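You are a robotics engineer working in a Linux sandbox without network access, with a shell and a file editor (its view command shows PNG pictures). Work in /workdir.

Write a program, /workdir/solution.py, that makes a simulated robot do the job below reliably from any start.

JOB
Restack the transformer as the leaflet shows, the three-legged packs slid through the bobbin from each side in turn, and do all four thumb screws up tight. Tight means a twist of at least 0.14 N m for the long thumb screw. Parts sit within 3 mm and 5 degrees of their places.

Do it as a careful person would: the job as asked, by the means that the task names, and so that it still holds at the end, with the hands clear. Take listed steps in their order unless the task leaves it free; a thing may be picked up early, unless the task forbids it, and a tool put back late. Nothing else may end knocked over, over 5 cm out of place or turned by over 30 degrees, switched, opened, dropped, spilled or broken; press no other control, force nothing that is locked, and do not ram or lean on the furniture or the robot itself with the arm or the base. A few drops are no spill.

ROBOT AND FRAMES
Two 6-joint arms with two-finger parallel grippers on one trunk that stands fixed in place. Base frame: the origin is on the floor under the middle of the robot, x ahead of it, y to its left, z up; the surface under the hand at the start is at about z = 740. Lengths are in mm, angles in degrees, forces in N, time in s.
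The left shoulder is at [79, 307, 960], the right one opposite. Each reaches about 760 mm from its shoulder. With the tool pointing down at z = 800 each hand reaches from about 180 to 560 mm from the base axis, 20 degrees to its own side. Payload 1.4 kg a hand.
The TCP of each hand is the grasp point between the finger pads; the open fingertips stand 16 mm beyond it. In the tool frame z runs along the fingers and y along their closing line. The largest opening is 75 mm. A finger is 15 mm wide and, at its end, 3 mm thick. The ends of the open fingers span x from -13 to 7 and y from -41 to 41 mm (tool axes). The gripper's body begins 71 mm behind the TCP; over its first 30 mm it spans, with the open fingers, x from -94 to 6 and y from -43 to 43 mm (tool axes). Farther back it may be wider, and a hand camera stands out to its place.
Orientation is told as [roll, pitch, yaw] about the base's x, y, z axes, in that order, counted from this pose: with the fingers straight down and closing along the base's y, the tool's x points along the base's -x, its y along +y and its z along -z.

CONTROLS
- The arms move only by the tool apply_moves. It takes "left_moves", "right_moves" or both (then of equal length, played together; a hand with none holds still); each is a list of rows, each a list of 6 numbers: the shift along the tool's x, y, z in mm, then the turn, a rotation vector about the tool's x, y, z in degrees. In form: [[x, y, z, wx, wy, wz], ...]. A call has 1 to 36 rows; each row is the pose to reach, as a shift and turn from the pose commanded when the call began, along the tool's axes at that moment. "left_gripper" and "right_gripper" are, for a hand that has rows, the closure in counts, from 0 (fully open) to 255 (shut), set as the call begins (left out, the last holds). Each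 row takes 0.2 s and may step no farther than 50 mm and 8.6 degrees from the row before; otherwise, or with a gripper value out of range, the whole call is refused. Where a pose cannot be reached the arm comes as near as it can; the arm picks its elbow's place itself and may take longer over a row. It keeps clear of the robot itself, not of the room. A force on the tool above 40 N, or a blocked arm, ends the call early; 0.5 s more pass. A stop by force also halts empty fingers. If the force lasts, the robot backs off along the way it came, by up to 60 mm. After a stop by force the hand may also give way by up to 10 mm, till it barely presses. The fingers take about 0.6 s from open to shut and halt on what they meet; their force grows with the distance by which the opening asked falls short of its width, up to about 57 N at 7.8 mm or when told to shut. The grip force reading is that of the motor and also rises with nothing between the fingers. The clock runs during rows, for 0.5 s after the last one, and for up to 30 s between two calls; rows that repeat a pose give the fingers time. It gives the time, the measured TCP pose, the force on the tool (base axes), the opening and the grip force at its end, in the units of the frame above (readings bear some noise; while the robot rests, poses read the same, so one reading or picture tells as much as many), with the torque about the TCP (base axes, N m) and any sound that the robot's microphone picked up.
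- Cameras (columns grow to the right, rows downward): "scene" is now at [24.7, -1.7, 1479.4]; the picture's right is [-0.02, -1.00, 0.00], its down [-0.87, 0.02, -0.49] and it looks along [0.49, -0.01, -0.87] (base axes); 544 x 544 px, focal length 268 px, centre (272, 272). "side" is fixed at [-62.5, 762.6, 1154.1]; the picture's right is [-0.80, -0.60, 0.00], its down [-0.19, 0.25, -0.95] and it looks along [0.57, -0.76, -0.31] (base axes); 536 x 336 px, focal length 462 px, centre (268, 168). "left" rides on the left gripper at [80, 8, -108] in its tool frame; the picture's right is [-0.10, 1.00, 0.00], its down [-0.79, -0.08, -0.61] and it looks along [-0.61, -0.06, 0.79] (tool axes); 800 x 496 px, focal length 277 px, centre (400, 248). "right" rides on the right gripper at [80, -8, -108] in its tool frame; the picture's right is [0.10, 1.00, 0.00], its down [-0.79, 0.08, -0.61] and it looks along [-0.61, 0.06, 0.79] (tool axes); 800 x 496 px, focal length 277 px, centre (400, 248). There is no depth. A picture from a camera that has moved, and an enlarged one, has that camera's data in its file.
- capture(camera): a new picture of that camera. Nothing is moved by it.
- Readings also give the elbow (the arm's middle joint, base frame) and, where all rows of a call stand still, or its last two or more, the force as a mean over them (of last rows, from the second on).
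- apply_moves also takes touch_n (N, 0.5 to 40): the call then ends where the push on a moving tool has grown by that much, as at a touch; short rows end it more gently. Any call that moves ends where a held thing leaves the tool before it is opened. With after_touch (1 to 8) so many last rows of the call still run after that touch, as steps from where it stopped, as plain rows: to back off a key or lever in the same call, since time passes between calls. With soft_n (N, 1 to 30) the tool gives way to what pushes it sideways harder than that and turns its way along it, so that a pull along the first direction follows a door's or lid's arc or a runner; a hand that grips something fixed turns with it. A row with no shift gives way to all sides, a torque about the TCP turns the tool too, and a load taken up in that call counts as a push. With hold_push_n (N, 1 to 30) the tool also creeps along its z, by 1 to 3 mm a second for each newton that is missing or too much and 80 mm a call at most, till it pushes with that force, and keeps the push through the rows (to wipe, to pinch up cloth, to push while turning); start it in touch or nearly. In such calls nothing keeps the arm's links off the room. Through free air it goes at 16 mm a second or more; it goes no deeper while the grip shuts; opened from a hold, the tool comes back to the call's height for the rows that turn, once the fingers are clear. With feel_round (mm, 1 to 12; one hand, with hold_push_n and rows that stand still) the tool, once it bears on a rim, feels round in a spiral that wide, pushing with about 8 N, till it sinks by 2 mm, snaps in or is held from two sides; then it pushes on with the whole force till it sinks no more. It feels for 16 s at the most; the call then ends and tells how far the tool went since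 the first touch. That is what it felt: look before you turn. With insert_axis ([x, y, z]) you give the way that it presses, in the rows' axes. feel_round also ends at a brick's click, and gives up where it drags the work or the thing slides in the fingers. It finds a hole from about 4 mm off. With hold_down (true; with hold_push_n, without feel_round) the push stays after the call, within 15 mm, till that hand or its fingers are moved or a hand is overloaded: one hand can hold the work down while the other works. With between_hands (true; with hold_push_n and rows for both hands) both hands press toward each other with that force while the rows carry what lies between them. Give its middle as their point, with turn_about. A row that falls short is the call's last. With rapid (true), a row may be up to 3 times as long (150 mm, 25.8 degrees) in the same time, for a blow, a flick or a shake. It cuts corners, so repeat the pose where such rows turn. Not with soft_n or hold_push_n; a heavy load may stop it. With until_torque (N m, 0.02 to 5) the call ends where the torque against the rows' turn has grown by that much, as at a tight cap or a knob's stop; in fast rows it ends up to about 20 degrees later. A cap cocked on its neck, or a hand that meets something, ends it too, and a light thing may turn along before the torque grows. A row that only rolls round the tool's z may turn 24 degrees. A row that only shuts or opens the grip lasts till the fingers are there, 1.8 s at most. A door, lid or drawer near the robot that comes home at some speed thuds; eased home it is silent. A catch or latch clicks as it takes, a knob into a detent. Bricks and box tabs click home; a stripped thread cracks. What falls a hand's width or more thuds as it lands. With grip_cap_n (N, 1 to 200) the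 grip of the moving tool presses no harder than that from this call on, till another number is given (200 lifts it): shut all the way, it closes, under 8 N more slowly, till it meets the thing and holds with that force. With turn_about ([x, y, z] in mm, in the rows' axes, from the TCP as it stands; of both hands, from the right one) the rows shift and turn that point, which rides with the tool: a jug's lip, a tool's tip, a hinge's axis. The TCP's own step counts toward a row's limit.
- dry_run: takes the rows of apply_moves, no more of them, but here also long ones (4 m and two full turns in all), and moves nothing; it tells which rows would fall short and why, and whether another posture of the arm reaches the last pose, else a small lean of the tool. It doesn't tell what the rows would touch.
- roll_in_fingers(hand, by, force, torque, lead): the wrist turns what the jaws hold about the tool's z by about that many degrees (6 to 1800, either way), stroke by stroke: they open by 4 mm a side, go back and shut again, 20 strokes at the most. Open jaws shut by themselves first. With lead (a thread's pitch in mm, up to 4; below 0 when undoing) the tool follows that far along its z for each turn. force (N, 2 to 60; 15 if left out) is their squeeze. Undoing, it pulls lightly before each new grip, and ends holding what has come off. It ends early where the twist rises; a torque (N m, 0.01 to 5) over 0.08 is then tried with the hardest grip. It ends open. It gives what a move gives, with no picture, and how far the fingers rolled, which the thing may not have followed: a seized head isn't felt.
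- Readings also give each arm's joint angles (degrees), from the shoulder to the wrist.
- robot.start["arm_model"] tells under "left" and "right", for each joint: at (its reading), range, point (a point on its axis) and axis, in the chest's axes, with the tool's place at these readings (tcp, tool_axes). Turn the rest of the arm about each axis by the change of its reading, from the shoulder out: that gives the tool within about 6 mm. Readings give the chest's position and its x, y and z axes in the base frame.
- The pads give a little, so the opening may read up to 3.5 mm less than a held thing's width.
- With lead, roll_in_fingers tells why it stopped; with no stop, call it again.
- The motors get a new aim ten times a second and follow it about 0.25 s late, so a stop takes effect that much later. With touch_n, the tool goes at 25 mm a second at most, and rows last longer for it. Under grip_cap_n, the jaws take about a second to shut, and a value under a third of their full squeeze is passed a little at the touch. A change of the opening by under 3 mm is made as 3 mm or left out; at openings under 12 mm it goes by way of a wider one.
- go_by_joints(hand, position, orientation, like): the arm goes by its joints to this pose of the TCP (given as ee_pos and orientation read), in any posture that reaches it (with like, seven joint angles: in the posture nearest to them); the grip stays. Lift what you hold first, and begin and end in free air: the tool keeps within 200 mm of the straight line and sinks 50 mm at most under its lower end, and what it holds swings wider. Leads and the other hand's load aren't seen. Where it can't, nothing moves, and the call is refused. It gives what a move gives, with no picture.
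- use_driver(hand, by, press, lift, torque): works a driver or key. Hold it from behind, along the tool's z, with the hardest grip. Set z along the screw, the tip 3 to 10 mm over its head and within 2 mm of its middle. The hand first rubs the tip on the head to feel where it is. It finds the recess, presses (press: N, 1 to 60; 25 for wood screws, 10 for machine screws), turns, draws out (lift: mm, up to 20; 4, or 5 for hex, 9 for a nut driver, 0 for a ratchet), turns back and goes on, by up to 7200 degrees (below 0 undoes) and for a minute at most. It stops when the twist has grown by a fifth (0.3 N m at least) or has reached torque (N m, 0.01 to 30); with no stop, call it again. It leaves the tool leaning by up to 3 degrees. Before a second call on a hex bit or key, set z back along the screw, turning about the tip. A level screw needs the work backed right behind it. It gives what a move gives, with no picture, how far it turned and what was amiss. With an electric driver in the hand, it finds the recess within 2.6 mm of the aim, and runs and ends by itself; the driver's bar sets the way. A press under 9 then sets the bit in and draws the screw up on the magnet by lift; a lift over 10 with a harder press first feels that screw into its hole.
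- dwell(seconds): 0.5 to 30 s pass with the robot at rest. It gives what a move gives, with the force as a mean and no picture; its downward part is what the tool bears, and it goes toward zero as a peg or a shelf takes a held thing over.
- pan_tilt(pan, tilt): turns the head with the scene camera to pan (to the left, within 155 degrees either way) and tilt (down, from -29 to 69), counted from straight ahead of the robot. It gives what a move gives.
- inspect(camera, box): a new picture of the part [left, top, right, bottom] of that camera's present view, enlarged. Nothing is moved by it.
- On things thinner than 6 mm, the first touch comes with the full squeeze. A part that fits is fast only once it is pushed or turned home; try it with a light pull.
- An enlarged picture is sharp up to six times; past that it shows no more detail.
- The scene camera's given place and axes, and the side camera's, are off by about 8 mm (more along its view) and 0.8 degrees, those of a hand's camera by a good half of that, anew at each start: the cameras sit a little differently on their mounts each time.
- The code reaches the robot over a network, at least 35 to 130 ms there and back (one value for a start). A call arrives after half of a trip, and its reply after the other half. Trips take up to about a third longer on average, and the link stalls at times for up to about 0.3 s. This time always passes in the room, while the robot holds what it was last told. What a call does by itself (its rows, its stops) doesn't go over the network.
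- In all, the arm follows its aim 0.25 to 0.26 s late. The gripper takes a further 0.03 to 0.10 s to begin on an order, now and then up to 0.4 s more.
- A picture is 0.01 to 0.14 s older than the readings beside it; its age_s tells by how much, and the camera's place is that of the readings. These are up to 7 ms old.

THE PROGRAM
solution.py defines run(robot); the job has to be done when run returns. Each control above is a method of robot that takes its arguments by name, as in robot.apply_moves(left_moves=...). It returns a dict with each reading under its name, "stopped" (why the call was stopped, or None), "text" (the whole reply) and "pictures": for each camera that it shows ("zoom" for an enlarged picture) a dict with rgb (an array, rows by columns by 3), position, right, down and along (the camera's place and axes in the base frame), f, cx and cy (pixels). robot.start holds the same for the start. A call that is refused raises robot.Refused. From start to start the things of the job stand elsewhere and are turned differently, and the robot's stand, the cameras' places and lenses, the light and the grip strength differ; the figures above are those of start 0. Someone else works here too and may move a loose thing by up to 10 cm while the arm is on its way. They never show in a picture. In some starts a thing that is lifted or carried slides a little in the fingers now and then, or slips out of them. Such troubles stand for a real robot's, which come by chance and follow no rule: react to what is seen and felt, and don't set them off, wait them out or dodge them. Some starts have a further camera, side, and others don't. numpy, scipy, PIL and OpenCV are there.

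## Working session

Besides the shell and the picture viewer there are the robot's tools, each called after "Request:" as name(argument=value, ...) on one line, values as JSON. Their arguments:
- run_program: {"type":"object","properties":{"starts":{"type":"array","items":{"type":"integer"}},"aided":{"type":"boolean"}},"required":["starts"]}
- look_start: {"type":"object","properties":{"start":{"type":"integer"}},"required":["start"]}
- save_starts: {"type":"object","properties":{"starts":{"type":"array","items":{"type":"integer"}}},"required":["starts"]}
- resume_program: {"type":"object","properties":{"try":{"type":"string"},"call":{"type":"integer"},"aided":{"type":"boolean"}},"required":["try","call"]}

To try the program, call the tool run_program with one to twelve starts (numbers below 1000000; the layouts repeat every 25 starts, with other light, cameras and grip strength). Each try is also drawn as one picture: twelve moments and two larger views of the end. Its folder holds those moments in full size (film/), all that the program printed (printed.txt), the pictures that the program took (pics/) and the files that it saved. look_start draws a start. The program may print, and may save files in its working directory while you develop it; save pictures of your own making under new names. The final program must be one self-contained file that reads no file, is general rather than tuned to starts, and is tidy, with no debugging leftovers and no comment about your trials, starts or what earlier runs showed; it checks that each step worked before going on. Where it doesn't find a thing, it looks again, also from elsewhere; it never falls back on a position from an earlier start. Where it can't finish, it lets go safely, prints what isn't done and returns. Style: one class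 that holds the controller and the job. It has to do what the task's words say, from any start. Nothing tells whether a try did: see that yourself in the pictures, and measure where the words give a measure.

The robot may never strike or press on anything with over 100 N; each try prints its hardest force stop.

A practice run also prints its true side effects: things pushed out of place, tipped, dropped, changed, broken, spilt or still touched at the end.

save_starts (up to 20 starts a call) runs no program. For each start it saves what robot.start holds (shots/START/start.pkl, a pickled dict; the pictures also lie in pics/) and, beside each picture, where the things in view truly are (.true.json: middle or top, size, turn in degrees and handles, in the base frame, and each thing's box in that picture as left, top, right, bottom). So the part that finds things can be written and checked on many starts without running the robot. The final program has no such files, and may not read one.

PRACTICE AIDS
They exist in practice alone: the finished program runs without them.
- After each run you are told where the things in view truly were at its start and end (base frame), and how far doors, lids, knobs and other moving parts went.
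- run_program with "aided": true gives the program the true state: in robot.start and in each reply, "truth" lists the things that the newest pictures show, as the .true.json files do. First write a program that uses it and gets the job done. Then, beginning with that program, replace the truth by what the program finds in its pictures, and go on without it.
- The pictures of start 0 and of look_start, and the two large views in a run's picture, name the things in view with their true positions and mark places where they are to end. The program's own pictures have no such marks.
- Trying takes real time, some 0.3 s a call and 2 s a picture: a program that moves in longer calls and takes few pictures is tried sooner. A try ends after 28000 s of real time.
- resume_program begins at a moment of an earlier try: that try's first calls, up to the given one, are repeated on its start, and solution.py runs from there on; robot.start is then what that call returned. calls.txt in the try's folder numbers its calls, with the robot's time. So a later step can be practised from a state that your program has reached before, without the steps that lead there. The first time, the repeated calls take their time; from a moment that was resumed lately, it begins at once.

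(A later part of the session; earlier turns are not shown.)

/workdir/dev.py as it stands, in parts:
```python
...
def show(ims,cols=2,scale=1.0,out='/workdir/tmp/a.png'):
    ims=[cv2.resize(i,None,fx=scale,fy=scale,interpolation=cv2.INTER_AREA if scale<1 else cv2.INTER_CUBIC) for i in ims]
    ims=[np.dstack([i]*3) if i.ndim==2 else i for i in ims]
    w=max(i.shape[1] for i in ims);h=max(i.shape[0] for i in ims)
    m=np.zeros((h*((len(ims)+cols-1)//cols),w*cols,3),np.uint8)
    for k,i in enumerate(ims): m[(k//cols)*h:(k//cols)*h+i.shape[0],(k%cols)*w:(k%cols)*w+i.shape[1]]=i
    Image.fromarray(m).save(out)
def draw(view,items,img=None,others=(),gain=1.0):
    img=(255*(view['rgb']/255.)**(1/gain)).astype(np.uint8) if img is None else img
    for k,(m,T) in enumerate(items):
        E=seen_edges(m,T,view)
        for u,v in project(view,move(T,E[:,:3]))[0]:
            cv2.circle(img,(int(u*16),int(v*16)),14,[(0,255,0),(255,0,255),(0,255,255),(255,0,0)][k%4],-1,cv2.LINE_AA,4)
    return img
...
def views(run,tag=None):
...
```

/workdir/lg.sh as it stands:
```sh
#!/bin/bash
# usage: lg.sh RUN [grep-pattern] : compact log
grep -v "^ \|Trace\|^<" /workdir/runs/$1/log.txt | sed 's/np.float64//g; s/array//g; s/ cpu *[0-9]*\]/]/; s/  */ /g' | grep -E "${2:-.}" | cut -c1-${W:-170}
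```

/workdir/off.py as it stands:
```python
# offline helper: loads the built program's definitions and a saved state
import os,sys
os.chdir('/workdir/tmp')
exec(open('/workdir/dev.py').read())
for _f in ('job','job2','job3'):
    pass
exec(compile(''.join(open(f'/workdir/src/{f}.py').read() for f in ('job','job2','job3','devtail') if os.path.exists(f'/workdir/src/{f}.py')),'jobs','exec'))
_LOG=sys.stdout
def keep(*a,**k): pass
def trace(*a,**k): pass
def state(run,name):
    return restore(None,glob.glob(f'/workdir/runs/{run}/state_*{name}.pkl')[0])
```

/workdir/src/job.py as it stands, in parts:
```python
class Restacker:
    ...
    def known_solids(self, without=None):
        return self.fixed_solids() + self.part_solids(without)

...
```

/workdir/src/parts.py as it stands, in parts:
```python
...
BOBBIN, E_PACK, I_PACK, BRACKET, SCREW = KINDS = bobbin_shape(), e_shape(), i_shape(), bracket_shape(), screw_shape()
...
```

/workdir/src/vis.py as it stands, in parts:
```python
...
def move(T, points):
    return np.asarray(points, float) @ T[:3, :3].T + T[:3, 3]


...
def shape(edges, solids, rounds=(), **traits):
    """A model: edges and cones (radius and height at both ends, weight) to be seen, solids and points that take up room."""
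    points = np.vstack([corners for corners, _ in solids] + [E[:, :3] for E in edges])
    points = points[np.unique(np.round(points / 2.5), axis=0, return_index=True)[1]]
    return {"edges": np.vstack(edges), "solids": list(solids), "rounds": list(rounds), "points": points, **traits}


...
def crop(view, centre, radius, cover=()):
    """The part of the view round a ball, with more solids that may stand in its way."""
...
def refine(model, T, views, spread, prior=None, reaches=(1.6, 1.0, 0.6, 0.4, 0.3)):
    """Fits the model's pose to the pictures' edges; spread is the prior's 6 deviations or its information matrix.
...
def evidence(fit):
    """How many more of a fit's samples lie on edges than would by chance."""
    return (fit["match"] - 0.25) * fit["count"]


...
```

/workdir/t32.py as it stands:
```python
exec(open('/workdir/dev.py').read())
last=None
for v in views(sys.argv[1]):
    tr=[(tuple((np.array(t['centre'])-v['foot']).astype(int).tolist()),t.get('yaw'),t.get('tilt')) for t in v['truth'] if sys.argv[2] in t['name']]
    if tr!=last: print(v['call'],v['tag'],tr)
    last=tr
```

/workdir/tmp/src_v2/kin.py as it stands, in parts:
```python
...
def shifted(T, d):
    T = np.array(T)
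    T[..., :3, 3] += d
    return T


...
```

```bash
cd /workdir && ./lg.sh 021_start0 | grep -v "fixture\|gripped\|at pick\|options"; python3 t32.py 021_start0 bracket
```

```text
[ 4 c 402 t 529] ASIDE thumb screw right 2.8 [ 124.25 -50.29 -12.73 101.54 12.39 -134.09] [27. 68. 53. 18. 97. 12.] [ 44. 37. 121. -27. 76. -8.]
[ 14 c 405 t 536] look thumb screw 0.7 54 [-0.75 1.07 1.2 -1.49 2.12 1.26]
[ 18 c 407 t 538] look thumb screw 0.76 56 [-2.16 -0.11 -1.19 -0.38 -0.69 1.86]
[ 33 c 411 t 544] grip 0.64 39 [-1.08 0. 0.63 0.04 1.43 -0.08]
[ 45 c 413 t 548] grip 0.61 37 [ 0.04 0. 0.14 0. -0.16 0. ]
[ 56 c 417 t 554] STEP thumb screw left 1.0 [-126.2 28.89 -12.46 83.17 48.05 -95.9 ] [-46. 46. 90. 46. 83. 73.] [-27. 41. 117. -52. 107. 3.]
[ 73 c 421 t 565] look thumb screw 0.79 140 [ 1.65 0.47 2.32 1.56 -0.87 0.37]
[ 77 c 423 t 567] look thumb screw 0.73 141 [-0.22 -0.37 -0.33 0.94 -0.53 -0.05]
[ 90 c 427 t 572] grip 0.6 120 [ 1.36 0.09 -1.73 0.11 -3.66 -0.53]
[ 106 c 428 t 579] post right [ -22. -257. 238.] [ 19. 11. 106. 29. 59. -90.]
[ 118 c 430 t 584] scene 0.57 248 [-0.05 -0.55 0.02 0. 0.01 -0.25]
[ 119 c 431 t 584] work right 0.64 269 [ 0.29 -0.33 -1.56 -0.43 -0.09 -0.03]
[ 119 c 431 t 584] again 0.64 269 [-0. -0. -0.05 -0.1 -0.03 -0.01]
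[ 119 c 431 t 584] screw 0.6 194 [ 26.81 -20.83 57.31] [1.06 1.56] centre [ 27.71 -21.44 90.29] ['long 27 -22 91 y119 t2']
[ 119 c 431 t 584] grip [ 1.47 1.3 2.63 0.05 1.19 -0.16]
[ 119 c 431 t 584] placed bracket 0.49 338 [0.23 0.68 0.3 ]
[ 128 c 434 t 588] scene 0.57 244 [-0.07 -0.51 0.02 -0. 0.01 -0.26]
[ 129 c 435 t 588] work right 0.65 271 [ 0.05 -0.58 -0.57 -0.15 -0.01 0.07]
[ 130 c 435 t 588] screw 0.6 200 [ 27.74 -20.86 47.1 ] [ 0.61 -0.31] centre [ 27.56 -21.21 80.1 ] ['long 27 -21 81 y120 t1']
[ 130 c 435 t 588] grip [-0.3 -1.11 0.33 -0.14 0.11 0.57]
[ 130 c 435 t 588] at [-0.21 -0.05 0.1 0.61 -0.32 0.33] [0.12 0.58 0.1 ] []
[ 136 c 437 t 590] scene 0.58 239 [-0.06 -0.52 0.02 0. 0.01 -0.27]
[ 137 c 438 t 590] work right 0.65 271 [ 0.19 0.07 0.22 0.03 0.03 -0.04]
[ 137 c 438 t 590] screw 0.61 199 [ 27.74 -20.65 37.75] [ 0.55 -0.15] centre [ 27.65 -20.97 70.74] ['long 27 -21 71 y119 t1']
[ 137 c 438 t 590] grip [-0.1 -0.17 -0.19 -0.08 0.12 0.34]
[ 137 c 438 t 590] at [-0.03 0.21 -0.76 0.55 -0.15 -0.01] [0.13 0.79 0.76] []
[ 144 c 439 t 592] at [ 0.23 -0.12 -1.63 0.1 0.08 -0.28] [0.17 0.05 1.63] []
[ 152 c 440 t 594] at [ 0.52 -0.4 0.3 0.09 -0.03 0.15] [0.55 0.33 0.3 ] []
[ 161 c 441 t 595] at [ 0.42 0.06 -0.89 -0.18 0.17 -0.25] [0.29 0.13 0.89] []
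[ 168 c 444 t 597] scene 0.59 239 [-0.05 -0.55 0.02 -0. 0.01 -0.25]
[ 169 c 445 t 597] work right 0.61 263 [-0.51 0.07 0.02 -0.02 -0.04 0.03]
[ 169 c 445 t 597] screw 0.55 135 [ 28.96 -21.27 -2.72] [ 0.48 -0.63] centre [ 28.6 -21.55 30.28] ['long 28 -22 32 y119 t0']
[ 169 c 445 t 597] CHECKPOINT step11
[ 170 c 445 t 597] STEP thumb screw right 5.8 [ 139.07 -126.4 -12.4 84.28 30.81 -118.04] [ 16. 74. 38. 36. 76. -18.] [ 24. 61. 55. 57. 52. 103.]
[ 186 c 448 t 609] look thumb screw 0.54 140 [ 0.35 -0.23 -1.68 -0.48 0.16 -1.81]
[ 213 c 457 t 623] grip 0.64 45 [1.19 1. 0.48 0.1 0.85 0. ]
[ 228 c 458 t 631] post left [-95. 146. 164.] [ -7. 48. 80. 29. 138. -42.]
[ 237 c 460 t 634] scene 0.58 269 [-0.09 -0.51 0.02 0. 0.01 -0.08]
[ 238 c 461 t 634] work left 0.53 361 [-0.96 0.41 -4.58 0.18 0.13 -0.46]
[ 239 c 461 t 634] again 0.56 328 [ 0.04 -0.07 -0.09 -0.02 0.01 -0.06]
[ 239 c 461 t 634] screw 0.49 231 [-30.33 21.15 62.44] [ 0.88 -0.27] centre [-30.48 20.64 95.44] ['long -30 21 94 y-90 t1']
[ 239 c 461 t 634] grip [-1.07 -0.98 -2.12 -0.29 0.97 -0.2 ]
[ 239 c 461 t 634] placed bracket 0.42 259 [-0.7 -1.55 0.23]
[ 246 c 463 t 637] scene 0.59 262 [-0.12 -0.55 0.02 0. 0.01 -0.1 ]
[ 247 c 464 t 637] work left 0.57 320 [ 0.86 -0.89 0.24 0.33 0.01 0.31]
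[ 248 c 464 t 637] again 0.57 321 [ 0. -0.02 -0.01 0.01 -0.04 0.04]
[ 248 c 464 t 637] screw 0.52 233 [-29.15 21.44 48.35] [0.01 0.97] centre [-28.59 21.43 81.35] ['long -29 21 81 y-90 t1']
[ 248 c 464 t 637] grip [0.62 0.83 0.76 0.83 0.17 0.58]
[ 248 c 464 t 637] at [-0.28 0.41 1.35 0.01 0.97 -0.03] [1.3 0.42 1.35] []
[ 255 c 466 t 640] scene 0.59 256 [-0.08 -0.56 0.03 -0. 0.01 -0.05]
[ 256 c 467 t 640] work left 0.57 320 [ 0.01 -0.03 0.1 0.02 -0. -0.02]
[ 257 c 467 t 640] screw 0.55 231 [-28.15 21.1 36.81] [-0.03 0.16] centre [-28.06 21.11 69.81] ['long -28 21 69 y-89 t1']
[ 257 c 467 t 640] grip [-0.24 -0.04 0.43 0.01 0.17 0.01]
[ 257 c 467 t 640] at [-0.14 0.11 -1.69 -0.03 0.16 0.17] [0.3 0.09 1.69] []
[ 264 c 469 t 642] scene 0.59 262 [-0.09 -0.56 0.02 0. 0.01 -0.08]
[ 266 c 470 t 642] work left 0.57 320 [-0. -0.01 -0.01 0.01 -0. -0. ]
[ 266 c 470 t 642] screw 0.51 231 [-27.77 21.08 38.78] [-0.13 0.32] centre [-27.58 21.16 71.78] ['long -28 21 71 y-90 t1']
[ 266 c 470 t 642] grip [ 0.07 0.57 -0.16 0.16 -0.06 0.11]
[ 266 c 470 t 642] at [ 0.42 0.2 0.28 -0.13 0.32 -0.13] [0.19 0.11 0.28] []
[ 280 c 471 t 645] at [-1.19 3. 5.56 2.27 0.61 0.11] [1.83 5.37 5.61] []
[ 288 c 473 t 647] scene 0.58 261 [-0.11 -0.56 0.02 -0. 0.01 -0.1 ]
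[ 289 c 474 t 647] work left 0.56 321 [-0.05 0.02 -0.03 -0.01 -0.08 0.02]
[ 290 c 474 t 647] screw 0.54 226 [-27.44 21.91 43.6 ] [0.39 0.46] centre [-27.17 21.69 76.59] ['long -28 21 76 y-90 t1']
[ 290 c 474 t 647] grip [-3.01 0.89 -0.54 0.28 -1.75 0.18]
[ 290 c 474 t 647] placed bracket 0.51 290 [-1.93 1.36 0.06]
[ 297 c 476 t 650] scene 0.58 262 [-0.13 -0.52 0.02 -0. 0.01 -0.13]
[ 298 c 477 t 650] work left 0.55 326 [ 0.02 -0.1 -0.03 -0.02 0.01 -0.07]
[ 299 c 477 t 650] screw 0.46 231 [-29.09 25.22 49.86] [-0.07 -0.73] centre [-29.51 25.27 82.86] ['long -30 25 82 y-90 t1']
[ 299 c 477 t 650] grip [ 3.15 -1.25 0.31 -0.49 -0.35 -0.37]
[ 299 c 477 t 650] at [-1.39 2.78 2.85 -0.07 -0.73 -0.14] [0.86 2.73 2.86] []
[ 304 c 479 t 652] scene 0.59 263 [-0.12 -0.52 0.02 -0. 0.01 -0.11]
[ 306 c 480 t 652] work left 0.55 326 [-0.2 -0.01 0.18 0.07 0.11 0.11]
[ 306 c 480 t 652] screw 0.53 233 [-26.53 21.19 44.15] [-0.2 -0.04] centre [-26.55 21.3 77.15] ['long -27 21 78 y-90 t1']
[ 306 c 480 t 652] grip [-1.15 0.63 1.07 0.17 0.05 0.12]
[ 306 c 480 t 652] at [ 1.9 -1.12 -2.85 -0.2 -0.04 0.18] [1.94 1.33 2.85] []
[ 309 c 481 t 652] scene 0.59 263 [-0.12 -0.56 0.02 0. 0.01 -0.1 ]
[ 311 c 482 t 652] work left 0.55 325 [ 0.01 -0.01 0.01 -0.03 -0. -0.04]
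[ 311 c 482 t 652] screw 0.52 231 [-26.58 21.34 45.3 ] [ 0.08 -0.49] centre [-26.87 21.29 78.3 ] ['long -27 21 78 y-90 t1']
[ 311 c 482 t 652] grip [ 0.69 -0.53 -0.92 -0.41 0.15 -0.3 ]
[ 311 c 482 t 652] placed bracket 0.52 294 [-2. 1.39 0.03]
[ 317 c 484 t 655] scene 0.58 262 [-0.13 -0.52 0.02 -0. 0.01 -0.13]
[ 319 c 485 t 655] work left 0.55 326 [ 0.02 -0.06 0.04 -0.01 0.01 -0.07]
[ 319 c 485 t 655] screw 0.52 236 [-29.02 22.29 45.16] [-0.37 -0.1 ] centre [-29.08 22.5 78.16] ['long -29 22 79 y-90 t0']
[ 319 c 485 t 655] grip [-0.53 -0.28 1.14 -0.09 -0.35 -0.07]
[ 319 c 485 t 655] at [-0.62 0.14 -1.84 -0.37 -0.1 -0.03] [0.55 0.25 1.84] []
[ 325 c 487 t 658] scene 0.59 249 [-0.04 -0.55 0.03 -0. 0. 0.01]
[ 326 c 488 t 658] work left 0.55 325 [-0.03 0.06 0. 0.04 -0.02 0.08]
[ 327 c 488 t 658] screw 0.54 232 [-28.66 22.08 39.1 ] [0.2 0.56] centre [-28.34 21.97 72.1 ] ['long -29 22 72 y-90 t0']
[ 327 c 488 t 658] grip [ 0.7 0.41 -1.1 0.21 0.42 0.16]
[ 327 c 488 t 658] at [ 0.43 -0.66 0.6 0.2 0.56 -0.15] [0.16 0.52 0.6 ] []
[ 344 c 489 t 660] at [-2.12 4.21 5.32 1.74 0.55 0.39] [2.7 6.03 5.35] []
[ 354 c 491 t 662] scene 0.63 246 [-0.01 -0.56 0.04 -0. 0. 0. ]
[ 356 c 492 t 662] work left 0.56 326 [ 0.08 -0.06 -0.05 -0.08 0.01 -0.14]
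[ 356 c 492 t 662] screw 0.48 244 [-32.18 28.56 43.04] [ 1.5 -0.28] centre [-32.34 27.7 76.03] ['long -32 27 75 y-89 t1']
[ 356 c 492 t 662] grip [-0.59 -1.28 1.28 -0.41 -0.45 -0.33]
[ 356 c 492 t 662] placed bracket 0.3 224 [-2.48 -1.77 0.67]
[ 356 c 492 t 662] TROUBLE a bracket doesn't lie in its place ['woun 0 0 17 y90 t0', 'stra 0 22 4 y-90 t0', 'thre 0 -5 4 y-90 t0', 'stra 0 -22 12 y-90 t0', 'thre 0 5 12 y
[ 365 c 496 t 666] grip 0.59 42 [ 1.04 0.33 0.76 -0.01 4.94 0.17]
[ 382 c 498 t 674] grip 0.58 36 [-0.17 -0.1 0.03 -0.03 0.06 -0.02]
[ 412 c 513 t 689] survey 0.6391622662078539 [-0.64 -0.15 -0.02 -0.05 -0.02 -0.1 ]
[ 412 c 513 t 689] refit thumb screw 1.0 0.66 [-2.24 0.19 -0.17 2.47 -1.4 0.16]
[ 413 c 513 t 689] refit thumb screw 1.0 0.57 [ 0.1 -0.06 -0.16 1.11 0.04 -2.64]
[ 414 c 513 t 689] STEP thumb screw left 1.2 [-127.12 29.92 -12.56 87.86 36.55 -82.86] [-49. 49. 87. 49. 75. 70.] [-24. 29. 133. -50. 109. 6.]
[ 424 c 516 t 697] look thumb screw 0.78 134 [-0.36 0.53 1.53 0.67 -0.52 -1.61]
[ 428 c 518 t 699] look thumb screw 0.75 133 [ 0.74 -0.18 0.7 -1.11 0.69 0.21]
[ 445 c 522 t 705] grip 0.66 116 [ 0.79 0.24 -2.18 0.11 -3.5 -0.28]
[ 456 c 523 t 711] post right [ -56. -188. 277.] [ 34. 12. 96. 40. 73. -82.]
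[ 465 c 525 t 715] scene 0.48 220 [ 0.61 -0.27 0.01 0. 0. -0.03]
[ 467 c 526 t 715] work right 0.52 211 [-0.36 0.12 -0.8 -0.58 0.02 0.09]
[ 467 c 526 t 715] screw 0.59 208 [-28.14 22.27 58.3 ] [2.23 2.15] centre [-26.9 20.98 91.26] ['long -27 21 92 y150 t3']
[ 467 c 526 t 715] grip [-0.3 -1.01 3.99 -0.03 2.31 0.09]
[ 467 c 526 t 715] placed bracket 0.22 245 [-2.26 0.06 0.41]
[ 467 c 526 t 715] TROUBLE a bracket doesn't lie in its place ['woun 0 0 17 y90 t0', 'stra 0 22 4 y-90 t0', 'thre 0 -5 4 y-90 t0', 'stra 0 -22 12 y-90 t0', 'thre 0 5 12 y
405 look [((0, -24, 39), -90.0, 0), ((-1, 24, 39), 90.0, 0)]
445 left [((-1, -24, 39), -91.0, 0), ((-1, 24, 39), 90.0, 0)]
467 work [((-1, -24, 39), -91.0, 0), ((0, 24, 39), 90.0, 0)]
470 work [((-1, -24, 39), -91.0, 0), ((-2, 24, 39), 90.0, 0)]
474 work [((-1, -24, 39), -91.0, 0), ((-2, 25, 39), 90.0, 0)]
492 work [((-1, -24, 39), -91.0, 0), ((-16, 37, -3), -86.0, 90)]
```

```bash
cd /workdir && cat > t35.py <<'EOF'
exec(open('/workdir/off.py').read())
_LOG=open('/dev/null','w')
job=state('019_start0','step10')
V=[v for v in views(sys.argv[1]) if v['tag'] in('work','left')]
ims=[]
for a,b in zip(V[::2],V[1::2]):
    job.things=[dict(t,kind=KINDS[t['kind']]) for t in a['things']]
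    thing=[t for t in job.things if t['kind'] is SCREW and np.linalg.norm(t['T'][:2,3])<60 and not t['placed']][0]
    br=[t for t in job.things if t['kind'] is BRACKET and t['goal'][1,3]*thing['T'][1,3]>0][0]
    tr=[np.array(t['centre'])-a['foot'] for t in b['truth'] if 'brack' in t['name']]; tr=min(tr,key=lambda p:np.linalg.norm(p[:2]-br['goal'][:2,3]))
    cs=[crop(v,br['goal'][:3,3],80,job.known_solids(br)) for v in (a,b)]
    F=[refine(BRACKET,shifted(br['goal'],(x,y,0)),cs,(3,3,.01,.01,.01,4),br['goal'],(1,.6,.4,.3)) for x in(-2,-1,0,1,2) for y in(-2,-1,0,1,2)]
    F.sort(key=lambda f:-evidence(f)); U=[]
    for f in F:
        if all(np.linalg.norm(f['T'][:3,3]-g['T'][:3,3])>0.5 for g in U): U.append(f)
    print(a['call'],tr,' | '.join('%.2f %s'%(f['match'],move(f['T'],(0,2.4,0))[:2].round(1)) for f in U[:4]))
    if a['call'] in map(int,sys.argv[2:]):
        for c in cs:
            c=crop(c,br['goal'][:3,3]+[0,0,8],48)
            k=800/max(c['rgb'].shape[:2]); c=dict(c,rgb=cv2.resize(c['rgb'],None,fx=k,fy=k,interpolation=cv2.INTER_CUBIC),f=c['f']*k,c=(c['c']+.5)*k-.5)
            ims.append(draw(c,[(BRACKET,U[0]['T'])],gain=1.2))
show(ims,2)
EOF
python3 t35.py 021_start0 461
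```

```text
431 [  0. -24.  39.] 0.48 [  0.2 -23.4] | 0.41 [  1.  -23.4] | 0.39 [ -2.  -23.4] | 0.30 [  0.3 -25.1]
435 [  0. -24.  39.] 0.48 [  0.3 -23.4] | 0.42 [  1.1 -23.4] | 0.39 [ -1.8 -23.4] | 0.29 [  0.3 -25.1]
438 [  0. -24.  39.] 0.50 [  0.2 -23.4] | 0.43 [  1.2 -23.4] | 0.39 [ -1.9 -23.4] | 0.30 [  0.3 -25.1]
445 [ -1. -24.  39.] 0.45 [ -0.4 -23.8] | 0.41 [  0.4 -23.8] | 0.38 [  2.2 -23.8] | 0.32 [ -0.4 -24.8]
461 [-1. 24. 39.] 0.42 [-0.7 22.6] | 0.39 [ 0.2 22.6] | 0.36 [-0.2 23.2] | 0.34 [-0.7 24.2]
464 [-1. 24. 39.] 0.50 [-0.7 23.6] | 0.46 [ 0.1 23.6] | 0.38 [ 1.4 23.6] | 0.37 [ 2.1 23.7]
467 [ 0. 24. 39.] 0.51 [ 0.1 23.7] | 0.47 [ 1.  23.7] | 0.41 [ 1.8 23.7] | 0.38 [-1.7 23.7]
470 [-2. 24. 39.] 0.49 [-2.2 23.7] | 0.45 [-1.3 23.7] | 0.41 [-0.5 23.7] | 0.38 [ 0.8 23.7]
474 [-2. 25. 39.] 0.51 [-1.9 25.5] | 0.48 [-1.  25.5] | 0.41 [ 1.  25.5] | 0.38 [ 2.  25.5]
477 [-2. 25. 39.] 0.50 [-2.  25.4] | 0.48 [-1.2 25.4] | 0.42 [-0.4 25.5] | 0.40 [ 0.9 25.5]
480 [-2. 25. 39.] 0.49 [-2.  25.5] | 0.47 [-1.1 25.5] | 0.42 [-0.5 25.6] | 0.41 [ 0.9 25.5]
482 [-2. 25. 39.] 0.51 [-2.  25.5] | 0.48 [-1.1 25.5] | 0.41 [ 0.9 25.5] | 0.39 [ 1.6 25.5]
485 [-2. 25. 39.] 0.51 [-2.1 25.5] | 0.48 [-1.2 25.5] | 0.43 [-0.5 25.5] | 0.41 [ 0.9 25.5]
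488 [-2. 25. 39.] 0.50 [-2.  25.5] | 0.49 [-1.1 25.5] | 0.43 [-0.5 25.6] | 0.42 [ 0.9 25.6]
492 [-16.  37.  -3.] 0.31 [-1.  22.4] | 0.30 [-2.5 22.3] | 0.27 [-0.  22.4] | 0.27 [ 1.2 22.4]
526 [-16.  37.  -3.] 0.24 [-0.4 21.4] | 0.24 [-0.5 24. ] | 0.24 [ 2.4 24. ] | 0.23 [-2.1 24.2]
```

View /workdir/tmp/a.png

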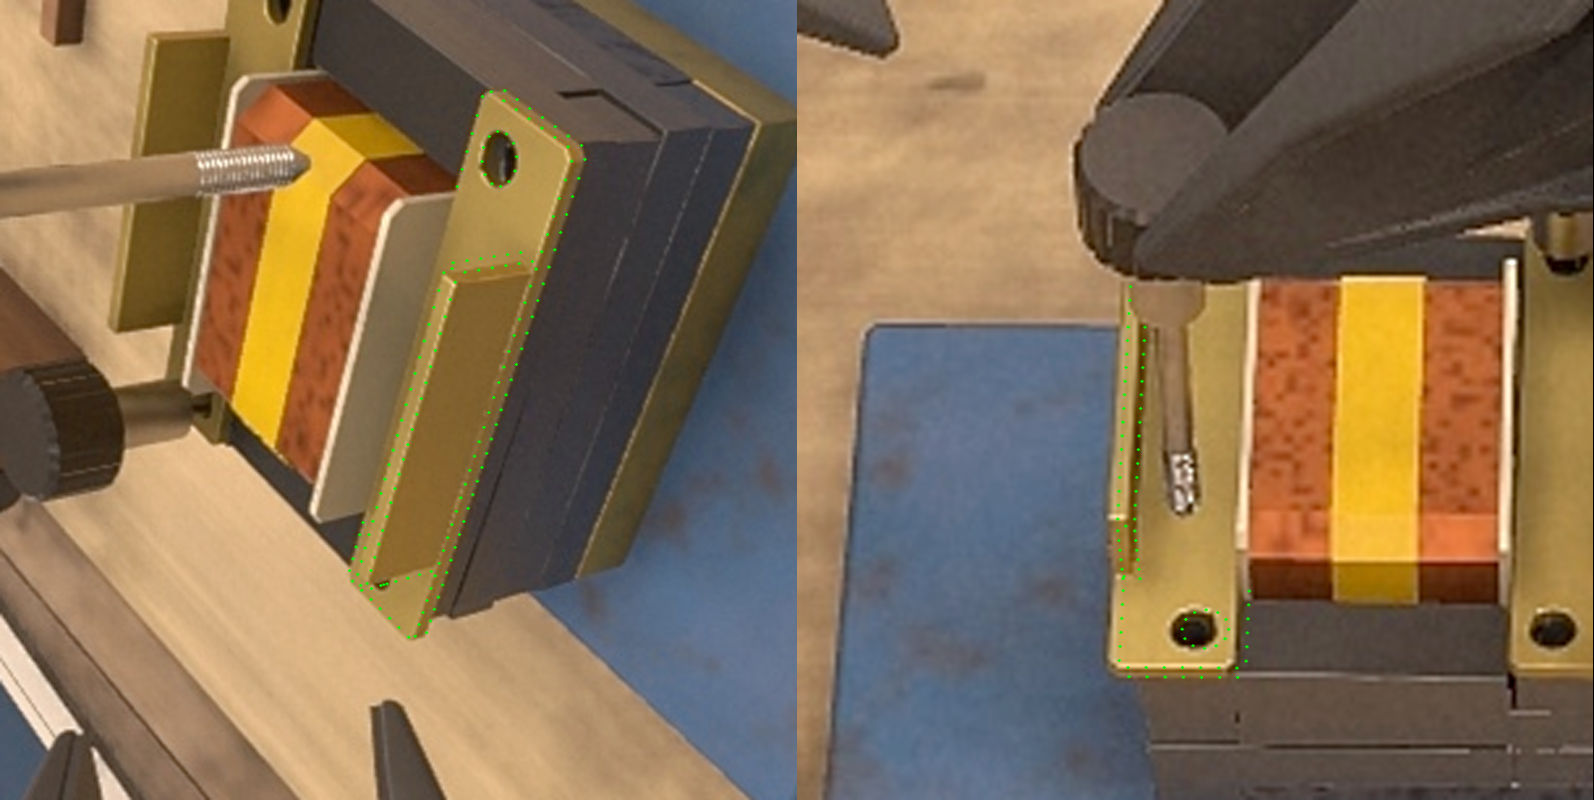

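```bash
cd /workdir && ls && wc -l src/*.py exp/*.py && cat build.sh && cat exp/m2.py
```

```text
__pycache__
build.sh
dev.py
exp
lg.sh
mont.py
off.py
pics
runs
shots
solution.py
src
start0
t1.py
t10.py
t11.py
t12.py
t13.py
t14.py
t15.py
t16.py
t17.py
t18.py
t19.py
t2.py
t20.py
t21.py
t22.py
t23.py
t24.py
t25.py
t26.py
t27.py
t28.py
t29.py
t3.py
t30.py
t31.py
t32.py
t33.py
t34.py
t35.py
t4.py
t5.py
t6.py
t7.py
t8.py
t9.py
tl.py
tmp
tr.py
    93 src/devtail.py
   484 src/job.py
   181 src/job0.py
   471 src/job2.py
   135 src/job3.py
   128 src/kin.py
   274 src/parts.py
   402 src/vis.py
    54 exp/base.py
    28 exp/d1.py
    33 exp/d2.py
    54 exp/d3.py
    19 exp/d4.py
    45 exp/fric.py
     5 exp/m1.py
    15 exp/m2.py
    39 exp/n1.py
    34 exp/n2.py
    26 exp/n3.py
    25 exp/n4.py
  2545 total
#!/bin/bash
# usage: build.sh main_file [state.pkl]
cd /workdir
cat src/kin.py src/vis.py src/parts.py src/job.py $(ls src/job2.py src/job3.py 2>/dev/null) src/devtail.py $1 > solution.py
if [ -n "$2" ]; then echo "RESUME = '$(realpath $2)'" >> solution.py; else echo "RESUME = None" >> solution.py; fi
python3 -m py_compile solution.py && python3 -m pyflakes solution.py 2>/dev/null
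true
def main(job):
    if not RESUME:
        job.set_up()
        checkpoint(job, 'setup')
    steps = leaflet_steps()
    done = sum(t['placed'] for t in job.things) + 8 * (job.work is STACK)
    for k in range(done, UPTO):
        if k == 9 and not getattr(job, 'squared', False):
            job.square_stack()
            job.squared = True
            checkpoint(job, 'square')
        job.do_step(steps[k])
        checkpoint(job, 'step%d' % k)
UPTO = 15
BUDGET, TROUBLES = 1800, 1
```

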